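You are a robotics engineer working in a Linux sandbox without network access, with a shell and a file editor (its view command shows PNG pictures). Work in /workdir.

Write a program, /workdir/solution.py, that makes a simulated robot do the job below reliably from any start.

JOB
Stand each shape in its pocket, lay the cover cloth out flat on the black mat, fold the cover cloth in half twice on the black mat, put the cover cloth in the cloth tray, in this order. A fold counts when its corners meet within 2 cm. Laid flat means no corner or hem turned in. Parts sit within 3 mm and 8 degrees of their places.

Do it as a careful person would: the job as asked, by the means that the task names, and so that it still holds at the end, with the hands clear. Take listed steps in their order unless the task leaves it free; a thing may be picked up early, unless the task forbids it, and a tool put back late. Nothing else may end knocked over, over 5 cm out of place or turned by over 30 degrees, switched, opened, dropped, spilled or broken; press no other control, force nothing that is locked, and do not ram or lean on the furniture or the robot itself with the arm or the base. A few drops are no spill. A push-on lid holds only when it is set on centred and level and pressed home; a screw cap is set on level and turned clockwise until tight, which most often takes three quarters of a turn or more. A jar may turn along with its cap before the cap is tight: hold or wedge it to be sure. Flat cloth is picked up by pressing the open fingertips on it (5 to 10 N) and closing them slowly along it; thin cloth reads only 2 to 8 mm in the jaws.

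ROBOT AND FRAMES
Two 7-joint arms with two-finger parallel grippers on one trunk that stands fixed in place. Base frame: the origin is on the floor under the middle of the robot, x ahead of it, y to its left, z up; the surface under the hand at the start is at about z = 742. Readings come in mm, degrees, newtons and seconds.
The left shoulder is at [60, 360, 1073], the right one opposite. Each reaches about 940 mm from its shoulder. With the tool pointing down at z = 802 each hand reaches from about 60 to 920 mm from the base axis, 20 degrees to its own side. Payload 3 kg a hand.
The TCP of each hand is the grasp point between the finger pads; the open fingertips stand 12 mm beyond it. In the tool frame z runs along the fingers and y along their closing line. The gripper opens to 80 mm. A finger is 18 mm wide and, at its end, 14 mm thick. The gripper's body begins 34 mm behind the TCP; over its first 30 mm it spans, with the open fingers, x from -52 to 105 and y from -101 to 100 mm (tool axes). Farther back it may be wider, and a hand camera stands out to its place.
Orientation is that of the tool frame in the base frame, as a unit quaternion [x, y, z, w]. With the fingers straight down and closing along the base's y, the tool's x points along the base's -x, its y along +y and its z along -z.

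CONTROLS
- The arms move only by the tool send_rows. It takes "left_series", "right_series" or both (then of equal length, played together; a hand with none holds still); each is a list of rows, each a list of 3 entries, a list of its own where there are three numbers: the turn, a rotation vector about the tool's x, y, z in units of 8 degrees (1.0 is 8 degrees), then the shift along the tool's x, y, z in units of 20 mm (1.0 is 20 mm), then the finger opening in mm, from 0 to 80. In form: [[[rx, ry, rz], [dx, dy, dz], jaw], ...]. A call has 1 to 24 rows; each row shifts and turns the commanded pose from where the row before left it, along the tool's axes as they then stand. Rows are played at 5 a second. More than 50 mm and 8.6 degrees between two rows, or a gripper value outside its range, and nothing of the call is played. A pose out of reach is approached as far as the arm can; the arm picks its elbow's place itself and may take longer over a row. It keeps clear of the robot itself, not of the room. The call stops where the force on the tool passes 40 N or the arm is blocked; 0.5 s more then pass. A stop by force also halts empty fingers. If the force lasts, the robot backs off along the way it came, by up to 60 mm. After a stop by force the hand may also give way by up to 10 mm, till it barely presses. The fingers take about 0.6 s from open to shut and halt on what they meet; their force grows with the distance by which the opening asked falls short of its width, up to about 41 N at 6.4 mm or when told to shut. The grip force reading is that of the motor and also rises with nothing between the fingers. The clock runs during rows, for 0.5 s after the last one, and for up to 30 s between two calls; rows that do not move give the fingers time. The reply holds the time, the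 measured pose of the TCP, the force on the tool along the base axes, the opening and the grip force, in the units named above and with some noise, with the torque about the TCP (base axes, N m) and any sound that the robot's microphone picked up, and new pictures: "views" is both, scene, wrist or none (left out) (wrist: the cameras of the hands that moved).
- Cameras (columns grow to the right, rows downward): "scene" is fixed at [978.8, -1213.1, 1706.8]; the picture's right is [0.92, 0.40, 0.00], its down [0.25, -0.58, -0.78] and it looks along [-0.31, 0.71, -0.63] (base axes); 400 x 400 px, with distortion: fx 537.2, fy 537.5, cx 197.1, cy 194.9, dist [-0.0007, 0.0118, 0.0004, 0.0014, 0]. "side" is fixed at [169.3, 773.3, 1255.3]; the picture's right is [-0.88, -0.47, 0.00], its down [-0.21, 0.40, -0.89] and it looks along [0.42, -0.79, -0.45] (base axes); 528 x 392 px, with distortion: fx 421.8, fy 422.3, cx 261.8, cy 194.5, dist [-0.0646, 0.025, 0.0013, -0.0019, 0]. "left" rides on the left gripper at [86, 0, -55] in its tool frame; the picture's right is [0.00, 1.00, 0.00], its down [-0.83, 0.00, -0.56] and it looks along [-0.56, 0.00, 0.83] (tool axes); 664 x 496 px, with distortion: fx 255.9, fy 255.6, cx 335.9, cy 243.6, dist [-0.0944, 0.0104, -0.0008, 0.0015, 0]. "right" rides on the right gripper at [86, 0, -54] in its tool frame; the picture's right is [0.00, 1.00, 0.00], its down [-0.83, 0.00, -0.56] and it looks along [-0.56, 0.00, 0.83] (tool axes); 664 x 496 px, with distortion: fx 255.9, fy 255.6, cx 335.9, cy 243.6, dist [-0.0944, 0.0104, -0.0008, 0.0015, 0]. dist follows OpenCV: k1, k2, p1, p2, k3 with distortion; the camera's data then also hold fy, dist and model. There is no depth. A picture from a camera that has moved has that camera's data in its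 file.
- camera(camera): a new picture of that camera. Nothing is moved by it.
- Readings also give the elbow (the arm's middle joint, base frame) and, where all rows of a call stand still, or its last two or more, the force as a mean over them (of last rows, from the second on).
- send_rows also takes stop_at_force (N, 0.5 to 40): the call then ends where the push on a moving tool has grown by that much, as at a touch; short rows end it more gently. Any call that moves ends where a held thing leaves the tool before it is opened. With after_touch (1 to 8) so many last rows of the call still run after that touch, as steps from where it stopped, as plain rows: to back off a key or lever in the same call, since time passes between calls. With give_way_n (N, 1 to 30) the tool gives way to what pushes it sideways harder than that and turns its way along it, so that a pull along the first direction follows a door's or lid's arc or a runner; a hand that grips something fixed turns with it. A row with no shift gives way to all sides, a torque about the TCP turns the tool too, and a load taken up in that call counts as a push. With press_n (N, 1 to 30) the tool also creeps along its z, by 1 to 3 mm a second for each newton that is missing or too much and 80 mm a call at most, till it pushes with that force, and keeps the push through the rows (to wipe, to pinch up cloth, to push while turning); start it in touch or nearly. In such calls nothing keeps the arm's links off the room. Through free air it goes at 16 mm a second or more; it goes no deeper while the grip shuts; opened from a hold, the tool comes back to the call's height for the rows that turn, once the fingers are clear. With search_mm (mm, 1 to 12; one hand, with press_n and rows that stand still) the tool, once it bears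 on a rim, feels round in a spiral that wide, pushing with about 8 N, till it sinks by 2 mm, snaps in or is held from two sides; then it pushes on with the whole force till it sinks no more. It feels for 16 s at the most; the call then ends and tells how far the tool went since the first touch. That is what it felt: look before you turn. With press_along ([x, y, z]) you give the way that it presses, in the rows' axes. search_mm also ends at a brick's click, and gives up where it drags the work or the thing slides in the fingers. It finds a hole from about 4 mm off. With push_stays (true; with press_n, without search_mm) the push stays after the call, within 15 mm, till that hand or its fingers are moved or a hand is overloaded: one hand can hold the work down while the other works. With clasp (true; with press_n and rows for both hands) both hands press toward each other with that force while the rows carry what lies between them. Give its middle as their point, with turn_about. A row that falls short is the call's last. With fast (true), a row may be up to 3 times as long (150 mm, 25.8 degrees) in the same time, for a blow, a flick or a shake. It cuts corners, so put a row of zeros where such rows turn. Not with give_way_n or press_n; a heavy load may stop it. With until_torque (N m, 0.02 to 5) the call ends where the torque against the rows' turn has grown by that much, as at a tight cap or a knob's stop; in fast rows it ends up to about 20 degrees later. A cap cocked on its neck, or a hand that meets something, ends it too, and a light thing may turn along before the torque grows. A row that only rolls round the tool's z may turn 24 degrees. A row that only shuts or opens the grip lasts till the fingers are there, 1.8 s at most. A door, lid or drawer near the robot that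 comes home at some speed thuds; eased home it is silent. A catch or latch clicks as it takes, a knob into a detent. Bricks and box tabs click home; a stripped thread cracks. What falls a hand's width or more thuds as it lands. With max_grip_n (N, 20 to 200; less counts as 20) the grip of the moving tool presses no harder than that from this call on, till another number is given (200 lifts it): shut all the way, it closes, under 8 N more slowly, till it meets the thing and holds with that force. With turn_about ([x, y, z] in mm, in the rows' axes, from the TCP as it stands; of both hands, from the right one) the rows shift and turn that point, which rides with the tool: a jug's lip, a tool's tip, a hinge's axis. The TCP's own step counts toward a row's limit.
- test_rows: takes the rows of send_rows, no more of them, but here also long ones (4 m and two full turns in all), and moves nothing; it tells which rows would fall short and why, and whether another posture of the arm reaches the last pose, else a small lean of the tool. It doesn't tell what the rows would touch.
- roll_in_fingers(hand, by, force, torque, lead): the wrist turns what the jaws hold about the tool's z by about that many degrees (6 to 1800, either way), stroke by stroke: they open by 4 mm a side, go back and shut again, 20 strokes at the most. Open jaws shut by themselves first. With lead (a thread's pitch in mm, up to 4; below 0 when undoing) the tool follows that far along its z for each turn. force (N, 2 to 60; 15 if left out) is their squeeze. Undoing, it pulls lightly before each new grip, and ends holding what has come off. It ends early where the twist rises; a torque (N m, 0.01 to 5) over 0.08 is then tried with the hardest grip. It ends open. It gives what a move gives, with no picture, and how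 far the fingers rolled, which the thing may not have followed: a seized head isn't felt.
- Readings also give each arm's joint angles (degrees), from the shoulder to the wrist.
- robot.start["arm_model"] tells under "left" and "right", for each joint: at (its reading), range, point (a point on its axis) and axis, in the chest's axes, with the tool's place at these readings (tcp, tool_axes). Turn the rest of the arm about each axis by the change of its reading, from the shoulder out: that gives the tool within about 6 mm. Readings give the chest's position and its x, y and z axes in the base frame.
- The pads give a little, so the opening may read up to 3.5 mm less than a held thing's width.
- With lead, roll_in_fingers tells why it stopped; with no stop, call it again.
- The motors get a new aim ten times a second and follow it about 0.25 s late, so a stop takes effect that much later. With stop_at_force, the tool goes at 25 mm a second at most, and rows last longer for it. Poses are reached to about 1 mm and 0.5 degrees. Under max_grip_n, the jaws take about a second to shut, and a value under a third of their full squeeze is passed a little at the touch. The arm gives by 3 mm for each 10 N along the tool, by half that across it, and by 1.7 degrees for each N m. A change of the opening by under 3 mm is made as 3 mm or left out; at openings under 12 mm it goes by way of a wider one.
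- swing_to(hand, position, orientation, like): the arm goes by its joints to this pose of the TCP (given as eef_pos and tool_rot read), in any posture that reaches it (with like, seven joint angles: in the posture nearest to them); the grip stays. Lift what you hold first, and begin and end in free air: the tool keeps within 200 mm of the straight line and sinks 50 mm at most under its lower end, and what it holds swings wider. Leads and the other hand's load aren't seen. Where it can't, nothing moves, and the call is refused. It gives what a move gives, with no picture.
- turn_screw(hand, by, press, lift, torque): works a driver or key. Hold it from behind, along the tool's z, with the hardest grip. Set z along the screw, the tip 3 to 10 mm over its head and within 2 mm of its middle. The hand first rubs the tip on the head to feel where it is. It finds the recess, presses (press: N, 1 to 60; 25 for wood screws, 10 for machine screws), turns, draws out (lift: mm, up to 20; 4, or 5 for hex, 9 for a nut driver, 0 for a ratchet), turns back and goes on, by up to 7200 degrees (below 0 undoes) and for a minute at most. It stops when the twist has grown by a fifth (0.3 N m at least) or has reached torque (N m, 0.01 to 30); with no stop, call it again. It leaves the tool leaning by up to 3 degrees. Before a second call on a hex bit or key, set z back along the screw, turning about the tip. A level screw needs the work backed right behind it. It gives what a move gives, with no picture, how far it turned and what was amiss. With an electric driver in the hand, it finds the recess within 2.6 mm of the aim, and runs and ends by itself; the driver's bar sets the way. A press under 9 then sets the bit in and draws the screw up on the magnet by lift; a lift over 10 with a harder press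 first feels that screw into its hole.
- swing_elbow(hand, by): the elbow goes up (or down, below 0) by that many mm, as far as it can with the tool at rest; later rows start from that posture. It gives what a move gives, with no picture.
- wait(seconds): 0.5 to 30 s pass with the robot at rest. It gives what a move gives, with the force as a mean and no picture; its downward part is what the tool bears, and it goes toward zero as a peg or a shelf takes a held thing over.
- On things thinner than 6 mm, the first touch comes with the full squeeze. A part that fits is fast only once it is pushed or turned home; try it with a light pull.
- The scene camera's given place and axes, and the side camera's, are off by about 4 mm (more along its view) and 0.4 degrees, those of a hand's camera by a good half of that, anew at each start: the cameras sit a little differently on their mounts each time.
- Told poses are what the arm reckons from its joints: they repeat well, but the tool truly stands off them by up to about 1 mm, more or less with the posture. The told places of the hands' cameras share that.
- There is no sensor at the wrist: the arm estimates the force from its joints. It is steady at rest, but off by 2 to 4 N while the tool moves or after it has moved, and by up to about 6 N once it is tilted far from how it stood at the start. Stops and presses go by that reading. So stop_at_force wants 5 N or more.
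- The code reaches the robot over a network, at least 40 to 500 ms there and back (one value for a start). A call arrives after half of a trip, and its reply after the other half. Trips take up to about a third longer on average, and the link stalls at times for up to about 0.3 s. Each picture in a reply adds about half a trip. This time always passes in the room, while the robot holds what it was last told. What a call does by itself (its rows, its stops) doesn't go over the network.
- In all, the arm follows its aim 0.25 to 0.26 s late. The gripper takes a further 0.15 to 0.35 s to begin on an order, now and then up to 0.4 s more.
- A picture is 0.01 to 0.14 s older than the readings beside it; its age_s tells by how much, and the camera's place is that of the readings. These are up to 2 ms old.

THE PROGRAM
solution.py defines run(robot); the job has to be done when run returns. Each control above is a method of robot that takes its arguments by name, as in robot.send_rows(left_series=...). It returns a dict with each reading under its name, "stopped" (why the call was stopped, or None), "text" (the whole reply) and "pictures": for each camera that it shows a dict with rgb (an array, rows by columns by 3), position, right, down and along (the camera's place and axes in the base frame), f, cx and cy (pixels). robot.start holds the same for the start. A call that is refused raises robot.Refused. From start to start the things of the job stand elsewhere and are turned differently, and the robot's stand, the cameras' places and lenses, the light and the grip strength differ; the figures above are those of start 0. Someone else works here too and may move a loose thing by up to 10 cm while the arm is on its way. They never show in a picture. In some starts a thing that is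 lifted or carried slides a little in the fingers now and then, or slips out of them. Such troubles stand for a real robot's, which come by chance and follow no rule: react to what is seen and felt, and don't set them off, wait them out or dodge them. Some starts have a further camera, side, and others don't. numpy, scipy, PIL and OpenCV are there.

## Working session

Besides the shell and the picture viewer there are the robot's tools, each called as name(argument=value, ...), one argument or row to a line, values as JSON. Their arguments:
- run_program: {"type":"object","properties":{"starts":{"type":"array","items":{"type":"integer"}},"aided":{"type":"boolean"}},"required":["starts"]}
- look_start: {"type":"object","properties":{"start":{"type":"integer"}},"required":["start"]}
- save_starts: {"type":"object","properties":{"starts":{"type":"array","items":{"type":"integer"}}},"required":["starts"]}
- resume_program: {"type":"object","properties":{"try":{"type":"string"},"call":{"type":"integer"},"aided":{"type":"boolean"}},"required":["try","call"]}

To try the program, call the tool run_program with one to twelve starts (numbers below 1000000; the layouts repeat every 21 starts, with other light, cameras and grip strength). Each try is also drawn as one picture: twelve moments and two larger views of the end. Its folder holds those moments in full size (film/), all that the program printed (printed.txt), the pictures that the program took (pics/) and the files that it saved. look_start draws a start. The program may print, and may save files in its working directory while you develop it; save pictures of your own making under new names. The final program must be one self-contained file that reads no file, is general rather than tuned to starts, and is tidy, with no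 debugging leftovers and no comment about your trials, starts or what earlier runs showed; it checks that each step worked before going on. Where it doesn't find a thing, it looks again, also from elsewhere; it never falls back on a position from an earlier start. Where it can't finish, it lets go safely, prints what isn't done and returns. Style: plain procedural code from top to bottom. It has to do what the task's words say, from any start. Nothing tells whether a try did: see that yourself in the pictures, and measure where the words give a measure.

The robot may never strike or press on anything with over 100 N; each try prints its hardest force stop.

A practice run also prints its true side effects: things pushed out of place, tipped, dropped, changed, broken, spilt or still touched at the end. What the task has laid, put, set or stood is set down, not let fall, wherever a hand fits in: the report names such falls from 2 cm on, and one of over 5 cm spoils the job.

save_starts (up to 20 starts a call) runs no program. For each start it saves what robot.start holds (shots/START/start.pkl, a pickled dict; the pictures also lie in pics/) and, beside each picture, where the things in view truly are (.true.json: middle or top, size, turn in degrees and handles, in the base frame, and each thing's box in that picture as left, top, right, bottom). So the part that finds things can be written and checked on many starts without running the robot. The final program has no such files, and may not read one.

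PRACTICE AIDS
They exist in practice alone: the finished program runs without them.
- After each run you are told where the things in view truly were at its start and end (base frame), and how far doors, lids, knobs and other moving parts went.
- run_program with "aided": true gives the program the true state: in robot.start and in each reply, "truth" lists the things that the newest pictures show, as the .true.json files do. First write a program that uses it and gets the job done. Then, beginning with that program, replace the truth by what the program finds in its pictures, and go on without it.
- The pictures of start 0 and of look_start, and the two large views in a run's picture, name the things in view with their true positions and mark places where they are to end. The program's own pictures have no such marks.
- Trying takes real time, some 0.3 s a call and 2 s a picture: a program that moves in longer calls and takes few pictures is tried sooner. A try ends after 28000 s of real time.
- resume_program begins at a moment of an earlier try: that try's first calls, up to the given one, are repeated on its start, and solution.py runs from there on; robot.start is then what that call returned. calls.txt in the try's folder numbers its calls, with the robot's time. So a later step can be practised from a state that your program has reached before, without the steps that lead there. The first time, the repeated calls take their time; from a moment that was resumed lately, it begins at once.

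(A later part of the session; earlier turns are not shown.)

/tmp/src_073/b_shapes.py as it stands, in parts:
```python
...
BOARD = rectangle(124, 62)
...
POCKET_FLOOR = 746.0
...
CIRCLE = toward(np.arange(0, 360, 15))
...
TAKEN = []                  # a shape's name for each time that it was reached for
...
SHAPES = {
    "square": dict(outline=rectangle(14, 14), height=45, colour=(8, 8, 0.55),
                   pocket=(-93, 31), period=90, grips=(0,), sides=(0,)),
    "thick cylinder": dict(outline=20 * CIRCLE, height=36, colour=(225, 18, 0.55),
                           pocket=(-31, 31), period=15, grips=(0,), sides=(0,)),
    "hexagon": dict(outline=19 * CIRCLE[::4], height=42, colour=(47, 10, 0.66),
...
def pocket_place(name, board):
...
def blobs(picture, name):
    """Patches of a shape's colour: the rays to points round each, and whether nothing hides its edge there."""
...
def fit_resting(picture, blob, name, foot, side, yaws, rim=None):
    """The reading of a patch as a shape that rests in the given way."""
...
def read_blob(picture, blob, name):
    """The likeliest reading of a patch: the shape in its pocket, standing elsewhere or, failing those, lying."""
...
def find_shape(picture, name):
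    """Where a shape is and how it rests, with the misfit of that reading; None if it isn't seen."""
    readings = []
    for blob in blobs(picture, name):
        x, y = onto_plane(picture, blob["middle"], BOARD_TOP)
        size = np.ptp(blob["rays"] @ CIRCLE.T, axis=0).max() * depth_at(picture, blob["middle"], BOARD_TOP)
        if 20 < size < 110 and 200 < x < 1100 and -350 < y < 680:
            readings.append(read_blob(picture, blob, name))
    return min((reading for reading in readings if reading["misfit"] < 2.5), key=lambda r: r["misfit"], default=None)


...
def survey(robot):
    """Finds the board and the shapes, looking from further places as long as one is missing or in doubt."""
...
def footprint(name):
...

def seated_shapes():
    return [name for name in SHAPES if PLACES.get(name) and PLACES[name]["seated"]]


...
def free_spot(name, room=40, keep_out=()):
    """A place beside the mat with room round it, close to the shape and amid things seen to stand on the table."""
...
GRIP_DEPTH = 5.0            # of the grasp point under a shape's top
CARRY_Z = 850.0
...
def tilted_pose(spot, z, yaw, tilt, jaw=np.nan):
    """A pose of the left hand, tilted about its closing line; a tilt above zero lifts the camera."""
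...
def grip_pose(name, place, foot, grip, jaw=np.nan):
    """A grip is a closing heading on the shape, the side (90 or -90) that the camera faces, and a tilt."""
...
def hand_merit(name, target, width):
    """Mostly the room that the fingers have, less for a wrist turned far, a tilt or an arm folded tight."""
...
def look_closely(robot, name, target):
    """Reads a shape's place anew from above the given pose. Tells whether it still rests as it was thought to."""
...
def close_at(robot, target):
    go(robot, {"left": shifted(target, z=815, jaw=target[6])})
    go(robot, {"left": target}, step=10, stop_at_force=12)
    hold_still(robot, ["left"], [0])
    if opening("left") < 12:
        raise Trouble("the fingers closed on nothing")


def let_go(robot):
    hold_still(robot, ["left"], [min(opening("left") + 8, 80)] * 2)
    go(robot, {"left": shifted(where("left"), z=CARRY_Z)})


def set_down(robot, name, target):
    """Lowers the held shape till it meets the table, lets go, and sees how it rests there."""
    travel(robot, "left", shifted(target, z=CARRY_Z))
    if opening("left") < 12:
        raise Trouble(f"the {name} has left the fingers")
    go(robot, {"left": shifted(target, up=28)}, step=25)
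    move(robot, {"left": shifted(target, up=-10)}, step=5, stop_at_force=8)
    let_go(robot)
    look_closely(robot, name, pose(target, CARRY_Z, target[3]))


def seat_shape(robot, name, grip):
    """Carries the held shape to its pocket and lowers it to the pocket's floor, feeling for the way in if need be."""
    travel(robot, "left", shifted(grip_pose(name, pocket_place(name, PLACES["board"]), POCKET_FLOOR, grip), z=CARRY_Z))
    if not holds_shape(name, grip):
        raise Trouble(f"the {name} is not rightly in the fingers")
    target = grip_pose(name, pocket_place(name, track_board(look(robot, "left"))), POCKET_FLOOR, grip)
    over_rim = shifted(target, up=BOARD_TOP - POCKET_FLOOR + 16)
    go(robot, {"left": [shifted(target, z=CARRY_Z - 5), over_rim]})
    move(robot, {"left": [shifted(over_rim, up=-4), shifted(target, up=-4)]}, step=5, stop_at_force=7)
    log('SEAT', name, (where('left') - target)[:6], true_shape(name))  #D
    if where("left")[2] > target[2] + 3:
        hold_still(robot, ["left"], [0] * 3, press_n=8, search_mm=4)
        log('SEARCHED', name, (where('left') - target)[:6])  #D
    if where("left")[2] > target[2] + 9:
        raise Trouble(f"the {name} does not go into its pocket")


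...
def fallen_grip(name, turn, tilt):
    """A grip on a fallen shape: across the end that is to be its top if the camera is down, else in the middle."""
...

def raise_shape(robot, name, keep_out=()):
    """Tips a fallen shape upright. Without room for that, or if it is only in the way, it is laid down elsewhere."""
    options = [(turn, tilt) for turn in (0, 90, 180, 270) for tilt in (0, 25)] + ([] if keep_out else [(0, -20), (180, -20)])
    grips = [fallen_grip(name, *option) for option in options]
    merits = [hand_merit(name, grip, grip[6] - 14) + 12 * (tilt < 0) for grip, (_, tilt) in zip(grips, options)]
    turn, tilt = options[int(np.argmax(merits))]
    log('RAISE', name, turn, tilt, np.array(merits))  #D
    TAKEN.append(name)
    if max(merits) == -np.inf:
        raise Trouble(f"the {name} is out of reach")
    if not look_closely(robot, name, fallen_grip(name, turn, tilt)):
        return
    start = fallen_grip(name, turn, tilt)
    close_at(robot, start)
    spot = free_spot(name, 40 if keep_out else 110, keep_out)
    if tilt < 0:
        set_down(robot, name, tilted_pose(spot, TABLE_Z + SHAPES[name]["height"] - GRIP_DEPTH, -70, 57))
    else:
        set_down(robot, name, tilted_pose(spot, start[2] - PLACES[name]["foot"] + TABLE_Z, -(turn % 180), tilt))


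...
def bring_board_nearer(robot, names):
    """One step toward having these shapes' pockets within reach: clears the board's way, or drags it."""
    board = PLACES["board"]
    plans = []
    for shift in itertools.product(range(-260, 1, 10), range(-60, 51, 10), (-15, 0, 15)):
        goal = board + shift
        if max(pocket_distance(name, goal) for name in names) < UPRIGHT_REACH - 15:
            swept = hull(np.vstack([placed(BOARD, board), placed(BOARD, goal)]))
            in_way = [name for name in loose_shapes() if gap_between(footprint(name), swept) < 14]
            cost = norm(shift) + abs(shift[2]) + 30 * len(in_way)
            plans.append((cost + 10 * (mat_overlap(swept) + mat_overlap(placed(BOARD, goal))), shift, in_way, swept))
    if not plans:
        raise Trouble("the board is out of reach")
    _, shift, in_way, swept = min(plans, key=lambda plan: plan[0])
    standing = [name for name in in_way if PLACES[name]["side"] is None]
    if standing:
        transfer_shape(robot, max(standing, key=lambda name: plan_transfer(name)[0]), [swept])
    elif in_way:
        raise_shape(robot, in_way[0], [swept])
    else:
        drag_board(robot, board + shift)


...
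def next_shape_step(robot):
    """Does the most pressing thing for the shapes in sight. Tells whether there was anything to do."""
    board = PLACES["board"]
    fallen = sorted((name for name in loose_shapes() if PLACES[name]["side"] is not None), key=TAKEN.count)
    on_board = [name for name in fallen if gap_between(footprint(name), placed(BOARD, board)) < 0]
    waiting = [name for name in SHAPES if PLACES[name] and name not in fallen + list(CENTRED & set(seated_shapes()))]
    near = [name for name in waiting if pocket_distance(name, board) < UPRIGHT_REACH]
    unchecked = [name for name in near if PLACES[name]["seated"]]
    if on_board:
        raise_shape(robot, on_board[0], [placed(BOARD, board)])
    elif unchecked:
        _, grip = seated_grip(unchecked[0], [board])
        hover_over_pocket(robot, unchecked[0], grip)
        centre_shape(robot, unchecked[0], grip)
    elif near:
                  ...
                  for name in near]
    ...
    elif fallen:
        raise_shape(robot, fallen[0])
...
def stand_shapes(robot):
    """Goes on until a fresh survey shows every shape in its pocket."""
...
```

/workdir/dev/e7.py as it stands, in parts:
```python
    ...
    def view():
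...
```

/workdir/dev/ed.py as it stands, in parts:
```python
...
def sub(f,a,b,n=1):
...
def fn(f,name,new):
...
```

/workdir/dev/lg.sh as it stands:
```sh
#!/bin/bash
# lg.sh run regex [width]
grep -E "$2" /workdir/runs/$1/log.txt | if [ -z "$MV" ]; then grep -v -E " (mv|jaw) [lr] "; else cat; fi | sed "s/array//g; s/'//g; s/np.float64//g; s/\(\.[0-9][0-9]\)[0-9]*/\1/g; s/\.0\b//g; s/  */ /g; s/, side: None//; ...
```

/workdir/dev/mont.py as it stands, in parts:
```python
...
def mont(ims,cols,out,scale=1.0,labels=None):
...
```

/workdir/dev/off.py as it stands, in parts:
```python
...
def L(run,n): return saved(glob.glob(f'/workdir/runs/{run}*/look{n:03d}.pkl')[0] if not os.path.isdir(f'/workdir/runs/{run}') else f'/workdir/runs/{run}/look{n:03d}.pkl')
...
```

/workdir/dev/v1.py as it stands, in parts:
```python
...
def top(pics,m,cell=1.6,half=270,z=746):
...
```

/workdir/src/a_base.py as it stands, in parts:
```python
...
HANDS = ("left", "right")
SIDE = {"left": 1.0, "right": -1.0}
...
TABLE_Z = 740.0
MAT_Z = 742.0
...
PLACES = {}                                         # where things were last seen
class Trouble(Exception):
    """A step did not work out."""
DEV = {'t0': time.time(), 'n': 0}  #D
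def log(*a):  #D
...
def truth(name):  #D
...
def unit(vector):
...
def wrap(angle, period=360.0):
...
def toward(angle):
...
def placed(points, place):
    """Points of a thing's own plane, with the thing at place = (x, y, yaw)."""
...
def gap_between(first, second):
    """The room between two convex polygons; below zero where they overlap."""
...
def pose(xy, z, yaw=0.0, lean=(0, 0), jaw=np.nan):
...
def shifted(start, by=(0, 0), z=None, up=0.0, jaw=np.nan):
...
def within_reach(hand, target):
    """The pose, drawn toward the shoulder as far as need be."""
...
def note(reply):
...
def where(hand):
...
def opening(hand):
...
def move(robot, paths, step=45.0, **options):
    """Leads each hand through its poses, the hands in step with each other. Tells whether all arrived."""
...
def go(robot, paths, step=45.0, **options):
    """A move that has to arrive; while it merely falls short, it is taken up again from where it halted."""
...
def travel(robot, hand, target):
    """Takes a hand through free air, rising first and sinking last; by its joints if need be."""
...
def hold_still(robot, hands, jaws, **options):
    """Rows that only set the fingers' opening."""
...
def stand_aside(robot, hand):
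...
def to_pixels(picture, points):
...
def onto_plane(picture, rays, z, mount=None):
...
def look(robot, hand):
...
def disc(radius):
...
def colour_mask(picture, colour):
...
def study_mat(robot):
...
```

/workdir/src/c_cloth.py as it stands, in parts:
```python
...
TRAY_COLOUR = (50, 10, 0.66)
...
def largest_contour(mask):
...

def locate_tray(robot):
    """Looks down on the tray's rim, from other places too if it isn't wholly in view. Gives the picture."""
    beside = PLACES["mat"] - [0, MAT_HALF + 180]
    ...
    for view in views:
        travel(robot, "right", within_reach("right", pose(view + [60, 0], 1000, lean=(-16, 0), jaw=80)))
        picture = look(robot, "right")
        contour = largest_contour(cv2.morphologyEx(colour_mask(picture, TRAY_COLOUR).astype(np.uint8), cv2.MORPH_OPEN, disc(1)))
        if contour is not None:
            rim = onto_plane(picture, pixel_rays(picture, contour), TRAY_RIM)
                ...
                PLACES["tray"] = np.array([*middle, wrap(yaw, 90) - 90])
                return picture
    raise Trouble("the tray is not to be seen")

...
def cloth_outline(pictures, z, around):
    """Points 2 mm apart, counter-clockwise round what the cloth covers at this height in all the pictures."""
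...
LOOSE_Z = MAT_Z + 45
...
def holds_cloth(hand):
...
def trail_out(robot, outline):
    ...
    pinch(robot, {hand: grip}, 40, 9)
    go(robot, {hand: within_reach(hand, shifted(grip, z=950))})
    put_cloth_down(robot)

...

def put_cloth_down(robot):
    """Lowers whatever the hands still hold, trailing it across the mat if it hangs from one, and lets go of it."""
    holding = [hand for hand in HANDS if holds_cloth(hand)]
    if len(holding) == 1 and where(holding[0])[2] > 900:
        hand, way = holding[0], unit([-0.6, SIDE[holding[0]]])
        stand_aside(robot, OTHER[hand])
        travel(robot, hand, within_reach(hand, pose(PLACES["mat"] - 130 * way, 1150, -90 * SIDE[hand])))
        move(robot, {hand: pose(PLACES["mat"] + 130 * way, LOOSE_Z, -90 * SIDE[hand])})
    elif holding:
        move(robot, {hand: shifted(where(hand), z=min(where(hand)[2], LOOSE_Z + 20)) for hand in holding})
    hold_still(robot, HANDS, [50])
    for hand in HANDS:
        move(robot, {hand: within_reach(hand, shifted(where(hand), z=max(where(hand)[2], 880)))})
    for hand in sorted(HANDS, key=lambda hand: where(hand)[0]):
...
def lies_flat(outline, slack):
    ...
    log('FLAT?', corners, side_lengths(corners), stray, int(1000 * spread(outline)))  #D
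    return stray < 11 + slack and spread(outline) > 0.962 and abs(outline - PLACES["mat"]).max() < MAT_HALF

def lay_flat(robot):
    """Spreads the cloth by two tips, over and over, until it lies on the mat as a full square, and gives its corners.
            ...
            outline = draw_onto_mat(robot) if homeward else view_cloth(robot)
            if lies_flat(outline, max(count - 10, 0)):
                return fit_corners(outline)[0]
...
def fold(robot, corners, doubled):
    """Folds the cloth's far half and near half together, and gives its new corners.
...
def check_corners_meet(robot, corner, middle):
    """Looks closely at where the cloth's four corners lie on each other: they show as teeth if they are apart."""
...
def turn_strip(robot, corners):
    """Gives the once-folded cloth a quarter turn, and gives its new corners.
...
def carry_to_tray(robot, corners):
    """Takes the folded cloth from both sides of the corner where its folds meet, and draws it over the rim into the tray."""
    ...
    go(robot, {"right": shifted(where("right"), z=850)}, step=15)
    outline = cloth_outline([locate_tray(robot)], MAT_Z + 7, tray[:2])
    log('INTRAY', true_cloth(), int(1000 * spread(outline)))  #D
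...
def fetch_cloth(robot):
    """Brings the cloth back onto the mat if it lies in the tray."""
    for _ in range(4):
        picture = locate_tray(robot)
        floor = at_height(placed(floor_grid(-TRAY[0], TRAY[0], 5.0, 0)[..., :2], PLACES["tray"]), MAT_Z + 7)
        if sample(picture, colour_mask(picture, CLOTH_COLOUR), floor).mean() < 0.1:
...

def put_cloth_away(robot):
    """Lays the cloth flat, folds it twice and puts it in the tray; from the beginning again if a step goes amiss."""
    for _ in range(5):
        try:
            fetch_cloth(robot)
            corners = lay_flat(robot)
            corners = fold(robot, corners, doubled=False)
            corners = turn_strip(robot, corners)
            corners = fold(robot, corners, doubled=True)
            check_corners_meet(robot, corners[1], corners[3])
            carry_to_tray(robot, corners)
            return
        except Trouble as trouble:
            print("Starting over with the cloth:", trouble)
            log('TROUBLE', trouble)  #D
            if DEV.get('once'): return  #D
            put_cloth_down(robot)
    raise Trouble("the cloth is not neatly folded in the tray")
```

```bash
cd /workdir; cat dev/m_fall.py; for r in 073_start13 075_start6 057_start16 056_start13; do grep -B2 "stopped:.*left the tool" runs/$r/log.txt | cut -c1-130 | head -6; done; dev/lg.sh 032_start31 "RAISE|TROUBLE" 120;  dev/lg.sh 032_start26 "RAISE|TROUBLE" 120 | head -12; grep -A7 "RAISE triangle" runs/032_start26/log.txt | cut -c1-150 | head -9
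```

```text
def run(robot):
    note(robot.start)
    try:
        study_mat(robot)
        survey(robot)
        # lay some shapes over on purpose
        k = int(abs(PLACES['mat'][0])) // 50 % 2
        for name in [['triangle', 'thin cylinder', 'slab', 'hexagon'], ['diamond', 'oval', 'thick cylinder', 'square']][k]:
            try:
                p = PLACES[name]['place']; H = SHAPES[name]['height']
                side = SHAPES[name]['sides'][0]
                opts = [tilted_pose(p[:2], PLACES[name]['foot'] + H - 3, p[2] + side + t, 0, 58) for t in range(0, 360, SHAPES[name]['period'])]
                g = max(opts, key=lambda g: hand_merit(name, g, 44))
                travel(robot, 'left', shifted(g, z=850, jaw=58)); close_at(robot, g)
                spot = free_spot(name, 70)
                travel(robot, 'left', tilted_pose(spot, 850, 0, 62))
                move(robot, {'left': tilted_pose(spot, 780, 0, 62)}, step=10, stop_at_force=8)
                let_go(robot); look_closely(robot, name, pose(spot, 850, 0))
            except Trouble as e: log('LAY TROUBLE', e)
        stand_shapes(robot)
    except Exception:
        log(traceback.format_exc().replace('\n', ' | '))
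    log('END')
 139.8  347 #73   mv l [581, -62, 1130, -90, 0, 0, 0] err [-0.5  0.1 -1.5 -0.4  0.3 -0. ] F [0.6, 1.7, 0.2] w 1.8 24.1 q [20, 22, 
 139.8  347 #73   mv r [581, -378, 1130, 90, 0, 0, 0] err [ 0.2 -0.3 -0.8 -0.1 -0.6  0.2] F [2.0, 0.4, -0.1] w 2.5 2.5 q [15, -7, 
 141.6  352 #74    stopped: stopped in row 2 (right hand): the held thing left the tool; the commanded pose is now the measured on
--
 300.1  904 #155   mv l [581, -96, 1130, -90, 0, 0, 0] err [-0.5 -0.   0.   0.2  0.  -0.2] F [0.6, 0.1, 0.7] w 1.8 23.4 q [27, 27,
 300.1  904 #155   mv r [581, -344, 1130, 90, 0, 0, 0] err [ 1.8  0.1 -0.1 -0.2 -0.2  0. ] F [1.5, 0.1, 0.0] w 2.2 3.4 q [38, -8, 
 102.3 123 #46 LAY TROUBLE the fingers closed on nothing
 249.8 319 #124 RAISE square 0 -20 [ 10.6 4.3 4. -2.2 10.4 4.2 -inf -inf 15.7 -42.8]
 293.5 376 #148 RAISE diamond 0 -20 [10.7 4.5 -inf -inf 10.3 4. 11.8 5.5 17.7 17.2]
 337.1 434 #172 RAISE oval 180 -20 [ 9.7 3.4 11.2 4.9 11.3 5.1 9.8 3.6 -17. 18.3]
 211.4 268 #125 RAISE hexagon 180 -20 [ 10.1 3.9 11.6 5.4 10.9 4.6 -inf -inf -58.5 17.9]
 248.1 318 #149 RAISE triangle 0 -20 [11.1 4.8 -inf -inf 9.9 3.7 11.4 5.2 18. 10.9]
 270.8 342 #162 RAISE triangle 0 -20 [11.1 4.8 -inf -inf 9.9 3.7 11.4 5.2 18.1 4.1]
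 280.1 352 #167 TROUBLE the fingers closed on nothing
 287.1 364 #171 RAISE triangle 0 -20 [12. 5.7 10.5 4.3 -inf -inf 10.5 4.2 18.9 -inf]
 309.2 391 #184 RAISE triangle 0 -20 [12. 5.7 10.5 4.3 -inf -inf 10.5 4.2 19. -inf]
 330.1 412 #197 RAISE triangle 0 -20 [12. 5.7 10.5 4.2 -inf -inf 10.5 4.3 19. -inf]
 351 436 #210 RAISE triangle 0 -20 [11.7 5.4 10.2 3.9 -inf -inf 10.8 4.6 18.7 -inf]
 372.7 463 #223 RAISE triangle 0 -20 [11.7 5.4 10.2 3.9 -inf -inf 10.8 4.6 18.7 -inf]
 394.8 489 #236 RAISE triangle 0 -20 [11.7 5.4 10.2 3.9 -inf -inf 10.8 4.6 18.7 -inf]
 416.3 513 #249 RAISE triangle 0 -20 [11.7 5.5 10.2 4. -inf -inf 10.8 4.5 18.8 -inf]
 437.4 539 #262 RAISE triangle 0 -20 [11.7 5.5 10.2 4. -inf -inf 10.8 4.5 18.8 -inf]
 248.1  318 #149 RAISE triangle 0 -20 [11.1  4.8 -inf -inf  9.9  3.7 11.4  5.2 18.  10.9]
 252.1  322 #150   mv l [437, 346, 850, 10, 20, 3, 52] err [ 0.4  0.4 -0.3 -0.1  0.4 -0.2] F [-1.4, -0.5, 0.8] w 52.2 0.1 q [43, 4, -31, 170, 25, -13,
 252.1  323 #151 CLOSE triangle {'place': array([452.5, 349.3, 189.4]), 'misfit': 0.5052471343633731, 'foot': 740.0, 'side': 270, 'seated': False} [[4
 253.1  324 #152   mv l [438, 347, 815, 9, 20, 3, 52] err [-0.4  0.4  0.   0.1 -0.2  0.3] F [-0.8, -0.5, 1.3] w 52.2 0.0 q [28, 13, -22, 168, 3, -20, 
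 255.9  327 #153   mv l [438, 347, 759, 9, 20, 3, 52] err [ 0.5 -0.1  0.  -0.  -0.   0.2] F [-1.6, -0.6, 1.4] w 52.2 0.1 q [18, 28, -12, 164, 1, -30, 
 257.7  328 #154   jaw l [0] [438.6, 346.7, 762.2] F [-2.9, 0.9, 8.7] w 27.0 30.2  
 258.8  330 #155    stopped: stopped in row 2 (left hand): the held thing left the tool; the commanded pose is now the measured one
 258.8  330 #155   mv l [450, 343, 850, -70, -19, 54, 0] err [-11.6   4.6 -26.9  79.3  39.4 -50.6] F [-0.4, 0.2, 0.2] w 0.0 26.6 q [24, 10, -17, 169, 
--
```

```bash
cd /workdir; for x in "073_start13 234" "073_start13 289" "073_start7 321" "075_start6 236" "075_start6 300"; do set -- $x; grep "#$2 VIEW" runs/$1/log.txt | cut -c14-160; done; python3 - <<'EOF'
import sys; sys.argv=sys.argv[:1]
exec(open('/workdir/dev/v1.py').read())
ims=[]
for r,n in (('073_start13',234),('073_start13',289),('075_start6',236),('075_start6',300)):
    pics=[L(r,k) for k in (n-4,n-3,n-1,n) if os.path.exists(f'/workdir/runs/{r}/look{k:03d}.pkl')]
    im=top(pics,PLACES['mat'],1.2,220)
    px=lambda q:tuple(int(v) for v in ((np.array(q[:2])-(PLACES['mat']-220))/1.2)[::-1])
    for k in truth('cover cloth').get('own_corners',[]): cv2.circle(im,px(k),2,(0,0,255),1)
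    ims.append(im[::-1,::-1].copy())
print(truth('cover cloth'))
mont(ims,4,'m1.png')
EOF
```

```text
234 VIEW ([[746, -36, 743], [375, -48, 743], [382, -412, 743], [747, -402, 743]], 0.97, 753.0)
289 VIEW ([[380, -33, 743], [750, -31, 743], [757, -406, 743], [381, -398, 744]], 0.99, 751.0)
321 VIEW ([[429, -405, 744], [800, -410, 743], [806, -37, 743], [428, -40, 743]], 0.99, 750.0)
236 VIEW ([[896, 13, 743], [900, -357, 743], [531, -360, 743], [525, 6, 743]], 0.99, 751.0)
300 VIEW ([[534, 12, 743], [533, -352, 747], [906, -356, 743], [906, 16, 743]], 0.99, 750.0)
{'name': 'cover cloth', 'centre': [721.0, -171.0, 743.0], 'corners': [[533.0, -352.0, 747.0], [906.0, -356.0, 743.0], [906.0, 16.0, 743.0], [534.0, 12.0, 743.0]], 'top_z': 750.0, 'own_corners': [[534.0, 12.0, 743.0], [533.0, -352.0, 747.0], [906.0, -356.0, 743.0], [906.0, 16.0, 743.0]], 'lies_open': 0.99}
```

View /workdir/out/m1.png

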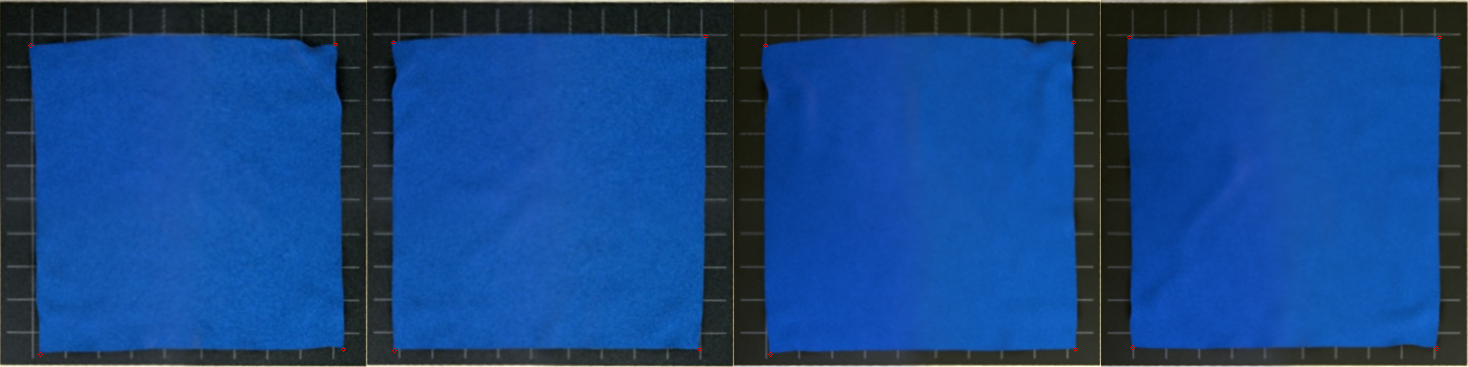

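```bash
cd /workdir; cp -r src /tmp/src_075; cat > /tmp/e.py <<'EOF'
import sys; sys.path.insert(0,'/workdir/dev')
from ed import *
f='src/b_shapes.py'
fn(f,'set_down','''
def lower_shape(robot, name, target):
    """Lowers the held shape till it meets what it is to rest on, and lets go."""
    travel(robot, "left", shifted(target, z=CARRY_Z))
    check_carried(name)
    go(robot, {"left": shifted(target, up=28)}, step=25)
    move(robot, {"left": shifted(target, up=-10)}, step=5, stop_at_force=8)
    check_carried(name)
    let_go(robot)


def set_down(robot, name, target):
    lower_shape(robot, name, target)
    look_closely(robot, name, pose(target, CARRY_Z, target[3]))
''')
sub(f,'''def let_go(robot):''','''def check_carried(name):
    if opening("left") < 12:
        raise Trouble(f"the {name} has left the fingers")


def let_go(robot):''')
sub(f,'''    if where("left")[2] > target[2] + 3:
''','''    check_carried(name)
    if where("left")[2] > target[2] + 3:
''')
fn(f,'raise_shape','''
def tipping_yaw(name, spot):
    """The heading along which a shape should lie at this spot, so that the hand has room to tip it upright."""
    return max(range(-135, 91, 45), key=lambda yaw: hand_merit(name, tilted_pose(spot, CARRY_Z, yaw, -20), 44))


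def regrip_triangle(robot, start):
    """Lays the triangle, held by its ends, across the top of the thin cylinder, and takes it there by its lower edges.

    On the table the fingers only get at its sloping sides, which slip.
    """
    perch = PLACES["thin cylinder"]
    spot, top = footprint("thin cylinder").mean(0), perch["foot"] + SHAPES["thin cylinder"]["height"]
    yaw = tipping_yaw("triangle", spot)
    lower_shape(robot, "triangle", tilted_pose(spot, start[2] - PLACES["triangle"]["foot"] + top, wrap(yaw + 135, 180) - 45, 0))
    grip = tilted_pose(spot - 14 * toward(yaw), top + 7, yaw, -20, 48)
    travel(robot, "left", shifted(grip, z=CARRY_Z, jaw=48))
    close_at(robot, grip)


def raise_shape(robot, name, keep_out=()):
    """Tips a fallen shape upright. Without room for that, or if it is only in the way, it is laid down elsewhere."""
    turns = (90, 270) if name == "triangle" else (0, 90, 180, 270)
    options = [(turn, tilt) for turn in turns for tilt in (0, 25, -20) if tilt >= 0 or not (keep_out or turn % 180)]
    grips = [fallen_grip(name, *option) for option in options]
    merits = [hand_merit(name, grip, grip[6] - 14) + 12 * (tilt < 0) for grip, (_, tilt) in zip(grips, options)]
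    turn, tilt = options[int(np.argmax(merits + TAKEN.count(name) * np.random.rand(len(merits))))]
    log('RAISE', name, turn, tilt, np.array(merits))  #D
    TAKEN.append(name)
    if max(merits) == -np.inf:
        raise Trouble(f"the {name} is out of reach")
    if not look_closely(robot, name, fallen_grip(name, turn, tilt)):
        return
    start = fallen_grip(name, turn, tilt)
    close_at(robot, start)
    spot = free_spot(name, 40 if keep_out else 110, keep_out)
    perched = name == "triangle" and tilt == 0 and not keep_out and stands("thin cylinder")
    if perched:
        regrip_triangle(robot, start)
    if perched or tilt < 0:
        set_down(robot, name, tilted_pose(spot, TABLE_Z + SHAPES[name]["height"] - GRIP_DEPTH, -70, 57))
    else:
        yaw = wrap(tipping_yaw(name, spot) + turn + 20, 180) - 20
        set_down(robot, name, tilted_pose(spot, start[2] - PLACES[name]["foot"] + TABLE_Z, yaw, tilt))
''')
sub(f,'''def seated_shapes():''','''def stands(name):
    return bool(PLACES[name]) and PLACES[name]["side"] is None


def seated_shapes():''')
sub(f,'''    standing = [name for name in in_way if PLACES[name]["side"] is None]''','''    standing = list(filter(stands, in_way))''')
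sub(f,'''if PLACES[name]["side"] is not None), key''','''if not stands(name)), key''')
sub(f,'''    """Where a shape is and how it rests, with the misfit of that reading; None if it isn't seen."""''','''    """Where a shape is and how it rests, with the misfit of that reading; None if it isn't seen.

    On the board or against it a shape may lean, so a poorer fit will do there.
    """''')
sub(f,'''            readings.append(read_blob(picture, blob, name))
    return min((reading for reading in readings if reading["misfit"] < 2.5), key=lambda r: r["misfit"], default=None)''','''            reading = read_blob(picture, blob, name)
            at_board = gap_between(placed(BOARD, PLACES["board"]), reading["place"][:2] + 25 * CIRCLE) < 0
            if reading["misfit"] < (4.0 if at_board else 2.5):
                readings.append(reading)
    return min(readings, key=lambda reading: reading["misfit"], default=None)''')
sub(f,'''    go(robot, {"left": shifted(target, z=815, jaw=target[6])})''','''    go(robot, {"left": shifted(target, z=max(815, target[2] + 25), jaw=target[6])})''')

f='src/c_cloth.py'
sub(f,"stray < 11 + slack","stray < 13 + slack")
sub(f,"max(count - 10, 0)","max(count - 10, 0) / 2")
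fn(f,'put_cloth_down','''
def put_cloth_down(robot):
    """Lets go of the cloth and clears the mat of the hands. If the cloth is still held, one hand trails it across the mat."""
    idle, carrier = sorted(HANDS, key=lambda hand: (holds_cloth(hand), where(hand)[0]))
    for hand in (idle, carrier):
        if hand == carrier and holds_cloth(hand):
            way = unit([-0.6, SIDE[hand]])
            move(robot, {hand: [within_reach(hand, pose(PLACES["mat"] + along * way, z, -90 * SIDE[hand]))
                                for along, z in ((-130, 1150), (130, LOOSE_Z))]}, step=35)
        hold_still(robot, [hand], [50])
        move(robot, {hand: within_reach(hand, shifted(where(hand), z=max(where(hand)[2], 880))) for hand in HANDS})
        stand_aside(robot, hand)
''')
sub(f,'''    go(robot, {hand: within_reach(hand, shifted(grip, z=950))})
''','')
sub(f,'''def locate_tray(robot):
    """Looks down on the tray's rim, from other places too if it isn't wholly in view. Gives the picture."""''','''def look_down_on(robot, spot):
    travel(robot, "right", within_reach("right", pose(spot + [60, 0], 1000, lean=(-16, 0), jaw=80)))
    return look(robot, "right")


def locate_tray(robot):
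    """Looks down on the tray's rim, from other places too if it isn't wholly in view."""''')
sub(f,'''        travel(robot, "right", within_reach("right", pose(view + [60, 0], 1000, lean=(-16, 0), jaw=80)))
        picture = look(robot, "right")
        contour = largest_contour(cv2.morphologyEx(colour_mask(picture, TRAY_COLOUR).astype(np.uint8), cv2.MORPH_OPEN, disc(1)))
''','''        picture = look_down_on(robot, view)
        contour = largest_contour(cv2.morphologyEx(colour_mask(picture, TRAY_COLOUR).astype(np.uint8), cv2.MORPH_OPEN, disc(1)))
''')
sub(f,'''                return picture
''','''                return
''')
sub(f,"cloth_outline([locate_tray(robot)], MAT_Z + 7, tray[:2])","cloth_outline([look_down_on(robot, tray[:2])], MAT_Z + 7, tray[:2])")
sub(f,"        picture = locate_tray(robot)\n","        picture = look_down_on(robot, PLACES[\"tray\"][:2])\n")
fn(f,'put_cloth_away','''
def put_cloth_away(robot):
    """Lays the cloth flat, folds it twice and puts it in the tray; from the beginning again if a step goes amiss."""
    locate_tray(robot)
    for attempt in range(6):
        try:
            if attempt:
                put_cloth_down(robot)
                fetch_cloth(robot)
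            corners = lay_flat(robot)
            corners = fold(robot, corners, doubled=False)
            corners = turn_strip(robot, corners)
            corners = fold(robot, corners, doubled=True)
            check_corners_meet(robot, corners[1], corners[3])
            carry_to_tray(robot, corners)
            return
        except Trouble as trouble:
            print("Starting over with the cloth:", trouble)
            log('TROUBLE', trouble)  #D
    put_cloth_down(robot)
    raise Trouble("the cloth is not neatly folded in the tray")
''')
EOF
python3 /tmp/e.py; cat dev/m_flat.py; cat > dev/m_rec.py <<'EOF'


def lay_over(robot, names):
    survey(robot)
    for name in names:
        try:
            p = PLACES[name]['place']; H = SHAPES[name]['height']
            side = SHAPES[name]['sides'][0]
            opts = [tilted_pose(p[:2] + (6 * toward(p[2] + side + t) if name == 'triangle' else 0), PLACES[name]['foot'] + H - 5, p[2] + side + t, 0, 58) for t in range(0, 360, SHAPES[name]['period'])]
            g = max(opts, key=lambda g: hand_merit(name, g, 44))
            travel(robot, 'left', shifted(g, z=850, jaw=58)); close_at(robot, g)
            spot = free_spot(name, 70)
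            travel(robot, 'left', tilted_pose(spot, 850, -50, 62))
            move(robot, {'left': tilted_pose(spot, 780, -50, 62)}, step=10, stop_at_force=8)
            let_go(robot); look_closely(robot, name, pose(spot, 850, 0))
        except Trouble as e: log('LAY TROUBLE', e)


def run(robot):
    global seat_shape
    note(robot.start)
    DEV['limit'] = 1500
    seat0, dropped, rng = seat_shape, [], np.random.default_rng(5)
    def seat_drop(robot, name, grip):
        if name not in dropped and len(seated_shapes()) >= 1:
            dropped.append(name)
            t = shifted(grip_pose(name, pocket_place(name, PLACES["board"]), POCKET_FLOOR, grip), z=CARRY_Z)
            a = shifted(where('left'), z=CARRY_Z); way = unit(t[:2] - a[:2]); back = rng.uniform(10, 70)
            move(robot, {'left': [a, shifted(t, -way * (back + 70))]})
            move(robot, {'left': shifted(t, -way * (back - 30), jaw=70)}, step=30)
            log('DROPPED', name, back)
            hold_still(robot, ['left'], [0])
        seat0(robot, name, grip)
    try:
        study_mat(robot)
        if PLACES['mat'][1] < -100:
            lay_over(robot, ['triangle', 'thin cylinder', 'slab', 'thick cylinder'])
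        else:
            seat_shape = seat_drop
        stand_shapes(robot)
    except Exception:
        log('TROUBLE', traceback.format_exc().replace('\n', ' | ')[-300:])
    log('END')
EOF
dev/build.sh dev/m_rec.py
```

```text
def run(robot):
    note(robot.start)
    try:
        study_mat(robot)
        t = next(t for t in robot.start['truth'] if t['name'] == 'shape board')
        PLACES['board'] = np.array([*t['centre'][:2], t['yaw']])
        DEV.update(rounds=9, easy=10, once=1)
        put_cloth_away(robot)
    except Exception:
        log('TROUBLE', traceback.format_exc().replace('\n', ' | ')[-200:])
    log('END')
1800 solution.py
```

run_program(
  starts=[18,17],
  aided=true,
)

```text
start 18: the program ran to its end; ended at 623 s after 302 calls; force stops 0; side effects: none; picture: runs/076_start18/film.png
truly, at the start (base frame, mm): shape board middle [677.0, 302.0, 750.0], turned -61.0 degrees; square prism middle [501.0, 356.0, 762.0], turned -21.0 degrees; thick cylinder middle [421.0, 153.0, 758.0], turned 143.0 degrees; hexagonal prism middle [498.0, 144.0, 761.0], turned -143.0 degrees; triangular prism middle [397.0, 304.0, 760.0], turned -10.0 degrees; thin cylinder middle [460.0, 233.0, 765.0], turned -103.0 degrees; flat slab middle [402.0, 409.0, 758.0], turned 84.0 degrees; diamond prism middle [398.0, 233.0, 760.0], turned -127.0 degrees; oval prism middle [463.0, 298.0, 759.0], turned -176.0 degrees; cover cloth middle [592.0, -175.0, 762.0], its own corners [[482.0, -107.0, 750.0], [526.0, -240.0, 743.0], [588.0, -206.0, 789.0], [663.0, -82.0, 743.0]], 28% lying open; black mat top [580.0, -120.0, 742.0], turned -90.0 degrees; cloth tray top [618.0, -526.0, 744.0], turned -100.0 degrees
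truly, at the end (base frame, mm): shape board middle [677.0, 302.0, 750.0], turned -61.0 degrees; square prism middle [659.0, 397.0, 768.0], turned -61.0 degrees; thick cylinder middle [688.0, 344.0, 764.0], turned -84.0 degrees; hexagonal prism middle [719.0, 289.0, 767.0], turned -61.0 degrees; triangular prism middle [539.0, 128.0, 756.0], turned -180.0 degrees; thin cylinder middle [606.0, 367.0, 771.0], turned -172.0 degrees; flat slab middle [634.0, 313.0, 764.0], turned -61.0 degrees; diamond prism middle [666.0, 259.0, 766.0], turned -61.0 degrees; oval prism middle [695.0, 205.0, 765.0], turned -63.0 degrees; cover cloth middle [592.0, -175.0, 762.0], its own corners [[482.0, -107.0, 750.0], [526.0, -240.0, 743.0], [588.0, -206.0, 789.0], [663.0, -82.0, 743.0]], 28% lying open; black mat top [580.0, -120.0, 742.0], turned -90.0 degrees; cloth tray top [618.0, -526.0, 744.0], turned -100.0 degrees; cloth tray middle [618.0, -526.0, 757.0], turned -100.0 degrees

start 17: the program ran to its end; ended at 852 s after 319 calls; force stops 0; side effects: none; picture: runs/076_start17/film.png
truly, at the start (base frame, mm): shape board middle [736.0, 289.0, 750.0], turned 81.0 degrees; square prism middle [586.0, 406.0, 762.0], turned -16.0 degrees; thick cylinder middle [524.0, 351.0, 758.0], turned -20.0 degrees; hexagonal prism middle [599.0, 221.0, 761.0], turned 59.0 degrees; triangular prism middle [514.0, 462.0, 760.0], turned 13.0 degrees; thin cylinder middle [598.0, 358.0, 765.0], turned -172.0 degrees; flat slab middle [576.0, 474.0, 758.0], turned -167.0 degrees; diamond prism middle [508.0, 265.0, 760.0], turned -114.0 degrees; oval prism middle [528.0, 199.0, 759.0], turned 39.0 degrees; cover cloth middle [625.0, -83.0, 763.0], its own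 corners [[554.0, 23.0, 743.0], [542.0, -123.0, 743.0], [654.0, -129.0, 804.0], [714.0, -27.0, 744.0]], 28% lying open; black mat top [630.0, -70.0, 742.0], turned -90.0 degrees; cloth tray top [679.0, -461.0, 744.0], turned -95.0 degrees; cloth tray middle [679.0, -461.0, 757.0], turned -95.0 degrees
truly, at the end (base frame, mm): shape board middle [736.0, 289.0, 750.0], turned 81.0 degrees; square prism middle [586.0, 406.0, 762.0], turned -16.0 degrees; thick cylinder middle [701.0, 262.0, 764.0], turned -26.0 degrees; hexagonal prism middle [599.0, 221.0, 761.0], turned 59.0 degrees; triangular prism middle [524.0, 464.0, 760.0], turned -41.0 degrees; thin cylinder middle [598.0, 358.0, 765.0], turned -172.0 degrees; flat slab middle [697.0, 327.0, 816.0], turned -101.0 degrees; diamond prism middle [681.0, 298.0, 780.0], turned -99.0 degrees; oval prism middle [709.0, 327.0, 779.0], turned 78.0 degrees; cover cloth middle [625.0, -83.0, 763.0], its own corners [[554.0, 23.0, 743.0], [542.0, -123.0, 743.0], [654.0, -129.0, 804.0], [714.0, -27.0, 744.0]], 28% lying open; black mat top [630.0, -70.0, 742.0], turned -90.0 degrees; cloth tray top [679.0, -461.0, 744.0], turned -95.0 degrees; cloth tray middle [679.0, -461.0, 757.0], turned -95.0 degrees
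Looking again: the oval is not rightly in the fingers
Looking again: the slab is not rightly in the fingers
Looking again: the slab is not where it was seen
Looking again: the slab is not where it was seen
Looking again: the slab is not where it was seen
Looking again: the slab is not where it was seen
Looking again: the slab is not where it was seen
Looking again: the slab is not where it was seen
Looking again: the diamond is not rightly in the fingers
Looking again: the slab is not where it was seen
Looking again: the slab is not where it was seen
Looking again: the slab is not where it was seen
Looking again: the slab is not where it was seen
Looking again: the triangle is not rightly in the fingers
Looking again: the triangle had to be put down again
Looking again: the slab is not where it was seen
```

```bash
cd /workdir; cat > dev/ss.sh <<'EOF'
#!/bin/bash
/workdir/dev/lg.sh $1 "RAISE|DROPPED|TROUBLE|CENTRE|stopped:.*(passed its|left the tool)|CLOSE|SEARCHED" 300 | sed -E 's/^ *[0-9.]* [0-9]* //; s/\{place: \(|\)|misfit: |foot: |seated: |stopped in row.*hand\): //g; s/, /,/g; s/(RAISE.*) \[.*/\1/; s/([0-9]{2})\.[0-9]*/\1/g; s/cylinder/c/' | cut -c1-130
EOF
chmod +x dev/ss.sh; dev/ss.sh 076_start18 | head -50
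```

```text
#32 CLOSE triangle [594,129,131],1.04,740,side: 270,False} [[598,125,756],42,90,[740,773]]
#42 CLOSE thin c [534,236,309],0.33,740,side: 0,False} [[535,236,752],-140,90,[735,769]]
#52 CLOSE slab [428,383,268],0.47,740,side: 0,False} [[428,384,749],-87,90,[740,758]]
#62 CLOSE thick c [373,121 ,311],0.32,740,side: 0,False} [[374,121,760],-138,90,[732,788]]
#70 CLOSE diamond [398,233,52],0.38,740,False} [[398,233,760],-127,0,[740,780]]
#80 CENTRE diamond [-0.1 -0.8 -0.5] 0.49 true [ 1.1 -0.9 0. 0. 746 ]
#82 CLOSE oval [463,296,7. ],0.79,740,False} [[463,297,759],-176,0,[740,778]]
#92 CENTRE oval [-1. -0.5 -2.7] 0.30 true [ 0. -0.6 -3. 0. 746 ]
#94 CLOSE hexagon [498,143,37],0.33,740,False} [[498,144,761],-143,0,[740,782]]
#104 CENTRE hexagon [-1.1 -0.4 -0.2] 0.31 true [ -0.1 -0.9 0. 0. 746 ]
#106 CLOSE square [500,356,68],0.44,740,False} [[501,356,762],-21,0,[740,785]]
#114 SEARCHED square [-0.6 -0.2 -1.3 -0.2 -0.3 0. ]
#117 CENTRE square [-0.4 -1.1 0.1] 1.07 true [ -0. -1.4 0. 0. 746 ]
#117 RAISE thick c 0 -20
#119 CLOSE thick c [373,120,132],0.28,740,side: 0,False} [[374,121,760],-138,90,[732,788]]
#129 CLOSE thick c [377,122,-1.5],0.25,740,False} [[377,123,758],-121,180,[740,776]]
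#131 CLOSE thick c [377,122,-8. ],0.26,740,False} [[377,123,758],-121,180,[740,776]]
#141 CENTRE thick c [-1.3 -0. 0. ] 1.01 true [ -1.1 -0.1 7. 180 746 ]
#141 RAISE triangle 90 0
#143 CLOSE triangle [600,134,11],1.75,740,False} [[598,125,756],42,90,[740,773]]
#145 CLOSE triangle [594,129,131],0.40,740,side: 270,False} [[598,125,756],42,90,[740,773]]
#145 RAISE thin c 180 -20
#147 CLOSE thin c [535,235,129],0.38,740,side: 0,False} [[535,236,752],-140,90,[735,769]]
#157 CLOSE thin c [480,229,8.6],0.27,740,False} [[480,229,765],162,180,[740,790]]
#159 CLOSE thin c [480,229,-3.5],0.26,740,False} [[480,229,765],162,180,[740,790]]
#169 CENTRE thin c [ 0.7 -1.1 0. ] 0.23 true [ 1.2 -1.3 -6. 180 746 ]
#169 RAISE slab 180 -20
#171 CLOSE slab [428,383,268],0.46,740,side: 0,False} [[428,384,749],-87,90,[740,758]]
#181 CLOSE slab [418,385,110],0.49,740,False} [[418,385,758],-70,180,[740,776]]
#183 CLOSE slab [418,385,110],0.27,740,False} [[418,385,758],-70,180,[740,776]]
#193 CENTRE slab [-0.8 -0.9 0.4] 0.25 true [ -0.9 -1.1 0. 180 746 ]
#193 RAISE triangle 90 0
#195 CLOSE triangle [600,134,11],1.75,740,False} [[598,125,756],42,90,[740,773]]
#197 CLOSE triangle [594,129,131],0.44,740,side: 270,False} [[598,125,756],42,90,[740,773]]
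#197 RAISE triangle 90 0
#199 CLOSE triangle [600,134,11],1.75,740,False} [[598,125,756],42,90,[740,773]]
#201 CLOSE triangle [594,130,311],0.48,740,side: 270,False} [[598,125,756],42,90,[740,773]]
#201 RAISE triangle 90 0
#203 CLOSE triangle [600,134,11],1.77,740,False} [[598,125,756],42,90,[740,773]]
#205 CLOSE triangle [594,130 ,131],0.45,740,side: 270,False} [[598,125,756],42,90,[740,773]]
#205 RAISE triangle 90 0
#207 CLOSE triangle [600,134,11],1.76,740,False} [[598,125,756],42,90,[740,773]]
#209 CLOSE triangle [594,130,131],0.44,740,side: 270,False} [[598,125,756],42,90,[740,773]]
#211 RAISE triangle 270 0
#213 CLOSE triangle [600,134,12],1.76,740,False} [[598,125,756],42,90,[740,773]]
#215 CLOSE triangle [594,130 ,311],0.43,740,side: 270,False} [[598,125,756],42,90,[740,773]]
#215 RAISE triangle 90 0
#217 CLOSE triangle [589,124,71],1.72,740,False} [[598,125,756],42,90,[740,773]]
#219 CLOSE triangle [594,129,311],0.49,740,side: 270,False} [[598,125,756],42,90,[740,773]]
#219 RAISE triangle 90 0
```

```bash
cd /workdir; dev/ss.sh 076_start18 | tail -n +51 | grep -v "\[\[598,125" | tail -14; n=$(grep "jaw l" runs/076_start18/log.txt | awk '{print substr($3,2)}' | awk '$1>200' | tr '\n' ' '); echo $n; dev/ss.sh 076_start17 | head -30; python3 dev/v4.py "076_start18:n in (195,197);076_start17:n in (0,)" 4 "100,440,180,480" 1.0
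```

```text
#227 RAISE triangle 270 0
#231 RAISE triangle 270 0
#235 RAISE triangle 90 0
#239 RAISE triangle 270 0
#243 RAISE triangle 270 0
#247 RAISE triangle 90 0
#254 RAISE triangle 270 0
#258 RAISE triangle 270 25
#270 CLOSE triangle [531,127,30],1.75,740,False} [[539,133,756],-180,90,[740,773]]
#272 CLOSE triangle [539,127,269],0.43,740,side: 270,False} [[539,133,756],-180,90,[740,773]]
#272 RAISE triangle 270 0
#274 CLOSE triangle [546,127 ,89],1.72,740,False} [[539,133,756],-180,90,[740,773]]
#276 CLOSE triangle [539,127,90],0.48,740,side: 270,False} [[539,133,756],-180,90,[740,773]]
#302 TROUBLE y",line 1797,in run | stand_shapes(robot | ~~~~~~~~~~~~^^^^^^^ | File "solution.py",line 1142,in stand_shapes | raise
263 267
#22 CLOSE thick c [524,352 ,-2.5],0.42,740,False} [[524,351,758],-20,0,[740,776]]
#30 SEARCHED thick c [-0.5 -0.8 0.3 -0.1 0.1 0.1]
#33 CENTRE thick c [ 0.5 -0.8 0. ] 0.34 true [ 0.5 -1.2 -2. 0. 746 ]
#35 CLOSE oval [528,199,41],0.64,740,False} [[528,199,759],39,0,[740,778]]
#40 DROPPED oval 58
#42 TROUBLE the oval is not rightly in the fingers
#48 CLOSE slab [576,474,12],0.29,740,False} [[576,474,758],-167,0,[740,776]]
#53 DROPPED slab 58
#55 TROUBLE the slab is not rightly in the fingers
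#69 RAISE slab 0 0
#71 CLOSE slab None [[696,325,816],-99,0,[798,834]]
#71 TROUBLE the slab is not where it was seen
#85 RAISE slab 0 0
#87 CLOSE slab None [[696,325,816],-99,0,[798,834]]
#87 TROUBLE the slab is not where it was seen
#101 RAISE slab 180 0
#103 CLOSE slab None [[696,325,816],-99,0,[798,834]]
#103 TROUBLE the slab is not where it was seen
#117 RAISE slab 0 0
#119 CLOSE slab None [[696,325,816],-99,0,[798,834]]
#119 TROUBLE the slab is not where it was seen
#134 RAISE slab 180 0
#136 CLOSE slab None [[696,325,816],-99,0,[798,834]]
#136 TROUBLE the slab is not where it was seen
#150 RAISE slab 180 0
#152 CLOSE slab None [[696,325,816],-99,0,[798,834]]
#152 TROUBLE the slab is not where it was seen
#166 RAISE slab 180 0
#168 CLOSE slab [702,319,88],3.95,760,False} [[696,325,816],-99,0,[798,834]]
#170 CLOSE diamond [509,265,66],0.35,740,False} [[508,265,760],-114,0,[740,780]]
```

View /workdir/out/m1.png

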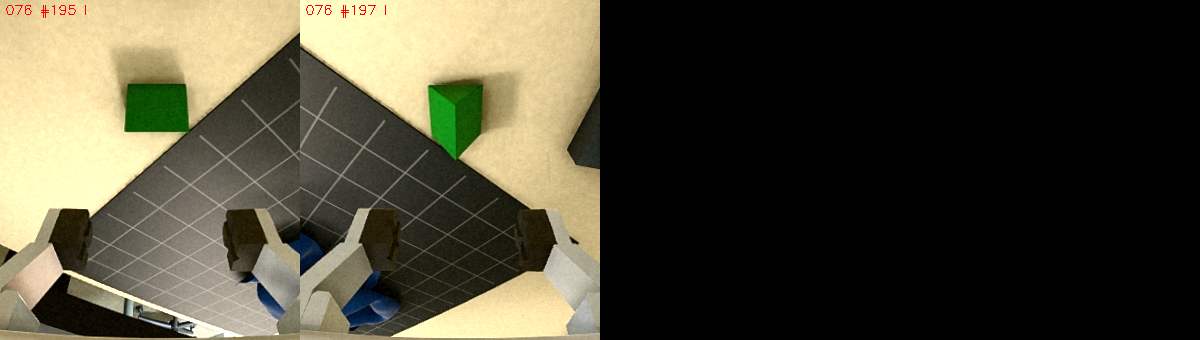

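```bash
cd /workdir; python3 - <<'EOF'
import sys; sys.argv=sys.argv[:1]
exec(open('/workdir/dev/off.py').read())
p=L('076_start18',195)
for b in blobs(p,'triangle'):
    print(onto_plane(p,b['middle'],760), b['sure'].mean())
    for side in (None,270):
        print(fit_resting(p,b,'triangle',740,side,range(0,360,15)), fit_resting(p,b,'triangle',740,side,[131]))
px=to_pixels(p,np.array([598,125,765.])).astype(int); print(px); print(p['hsv'][px[1]-60:px[1]+60:10,px[0]].round(2).tolist())
EOF
```

```text
[602.3 136.2] 1.0
{'place': array([600.1, 134.8,  11.3]), 'misfit': 1.7558902471892983, 'foot': 740, 'side': None, 'seated': False} {'place': array([600.1, 134.8, 131.3]), 'misfit': 1.7558902471624545, 'foot': 740, 'side': None, 'seated': False}
{'place': array([594.7, 128.7, 224.3]), 'misfit': 2.202003400409812, 'foot': 740, 'side': 270, 'seated': False} {'place': array([594.8, 129.7, 131.9]), 'misfit': 0.39890489194274964, 'foot': 740, 'side': 270, 'seated': False}
[345 226]
[[52.459999084472656, 0.1599999964237213, 87.04000091552734], [51.15999984741211, 0.23999999463558197, 74.33999633789062], [113.86000061035156, 0.8700000047683716, 38.65999984741211], [113.33999633789062, 0.9399999976158142, 45.4900016784668], [115.0999984741211, 0.9599999785423279, 45.34000015258789], [115.55000305175781, 0.9300000071525574, 48.59000015258789], [113.29000091552734, 0.9800000190734863, 47.7599983215332], [58.939998626708984, 0.03999999910593033, 122.52999877929688], [48.88999938964844, 0.029999999329447746, 123.6500015258789], [221.55999755859375, 0.12999999523162842, 48.369998931884766], [223.63999938964844, 0.1899999976158142, 77.7699966430664], [225.32000732421875, 0.14000000059604645, 57.369998931884766]]
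```

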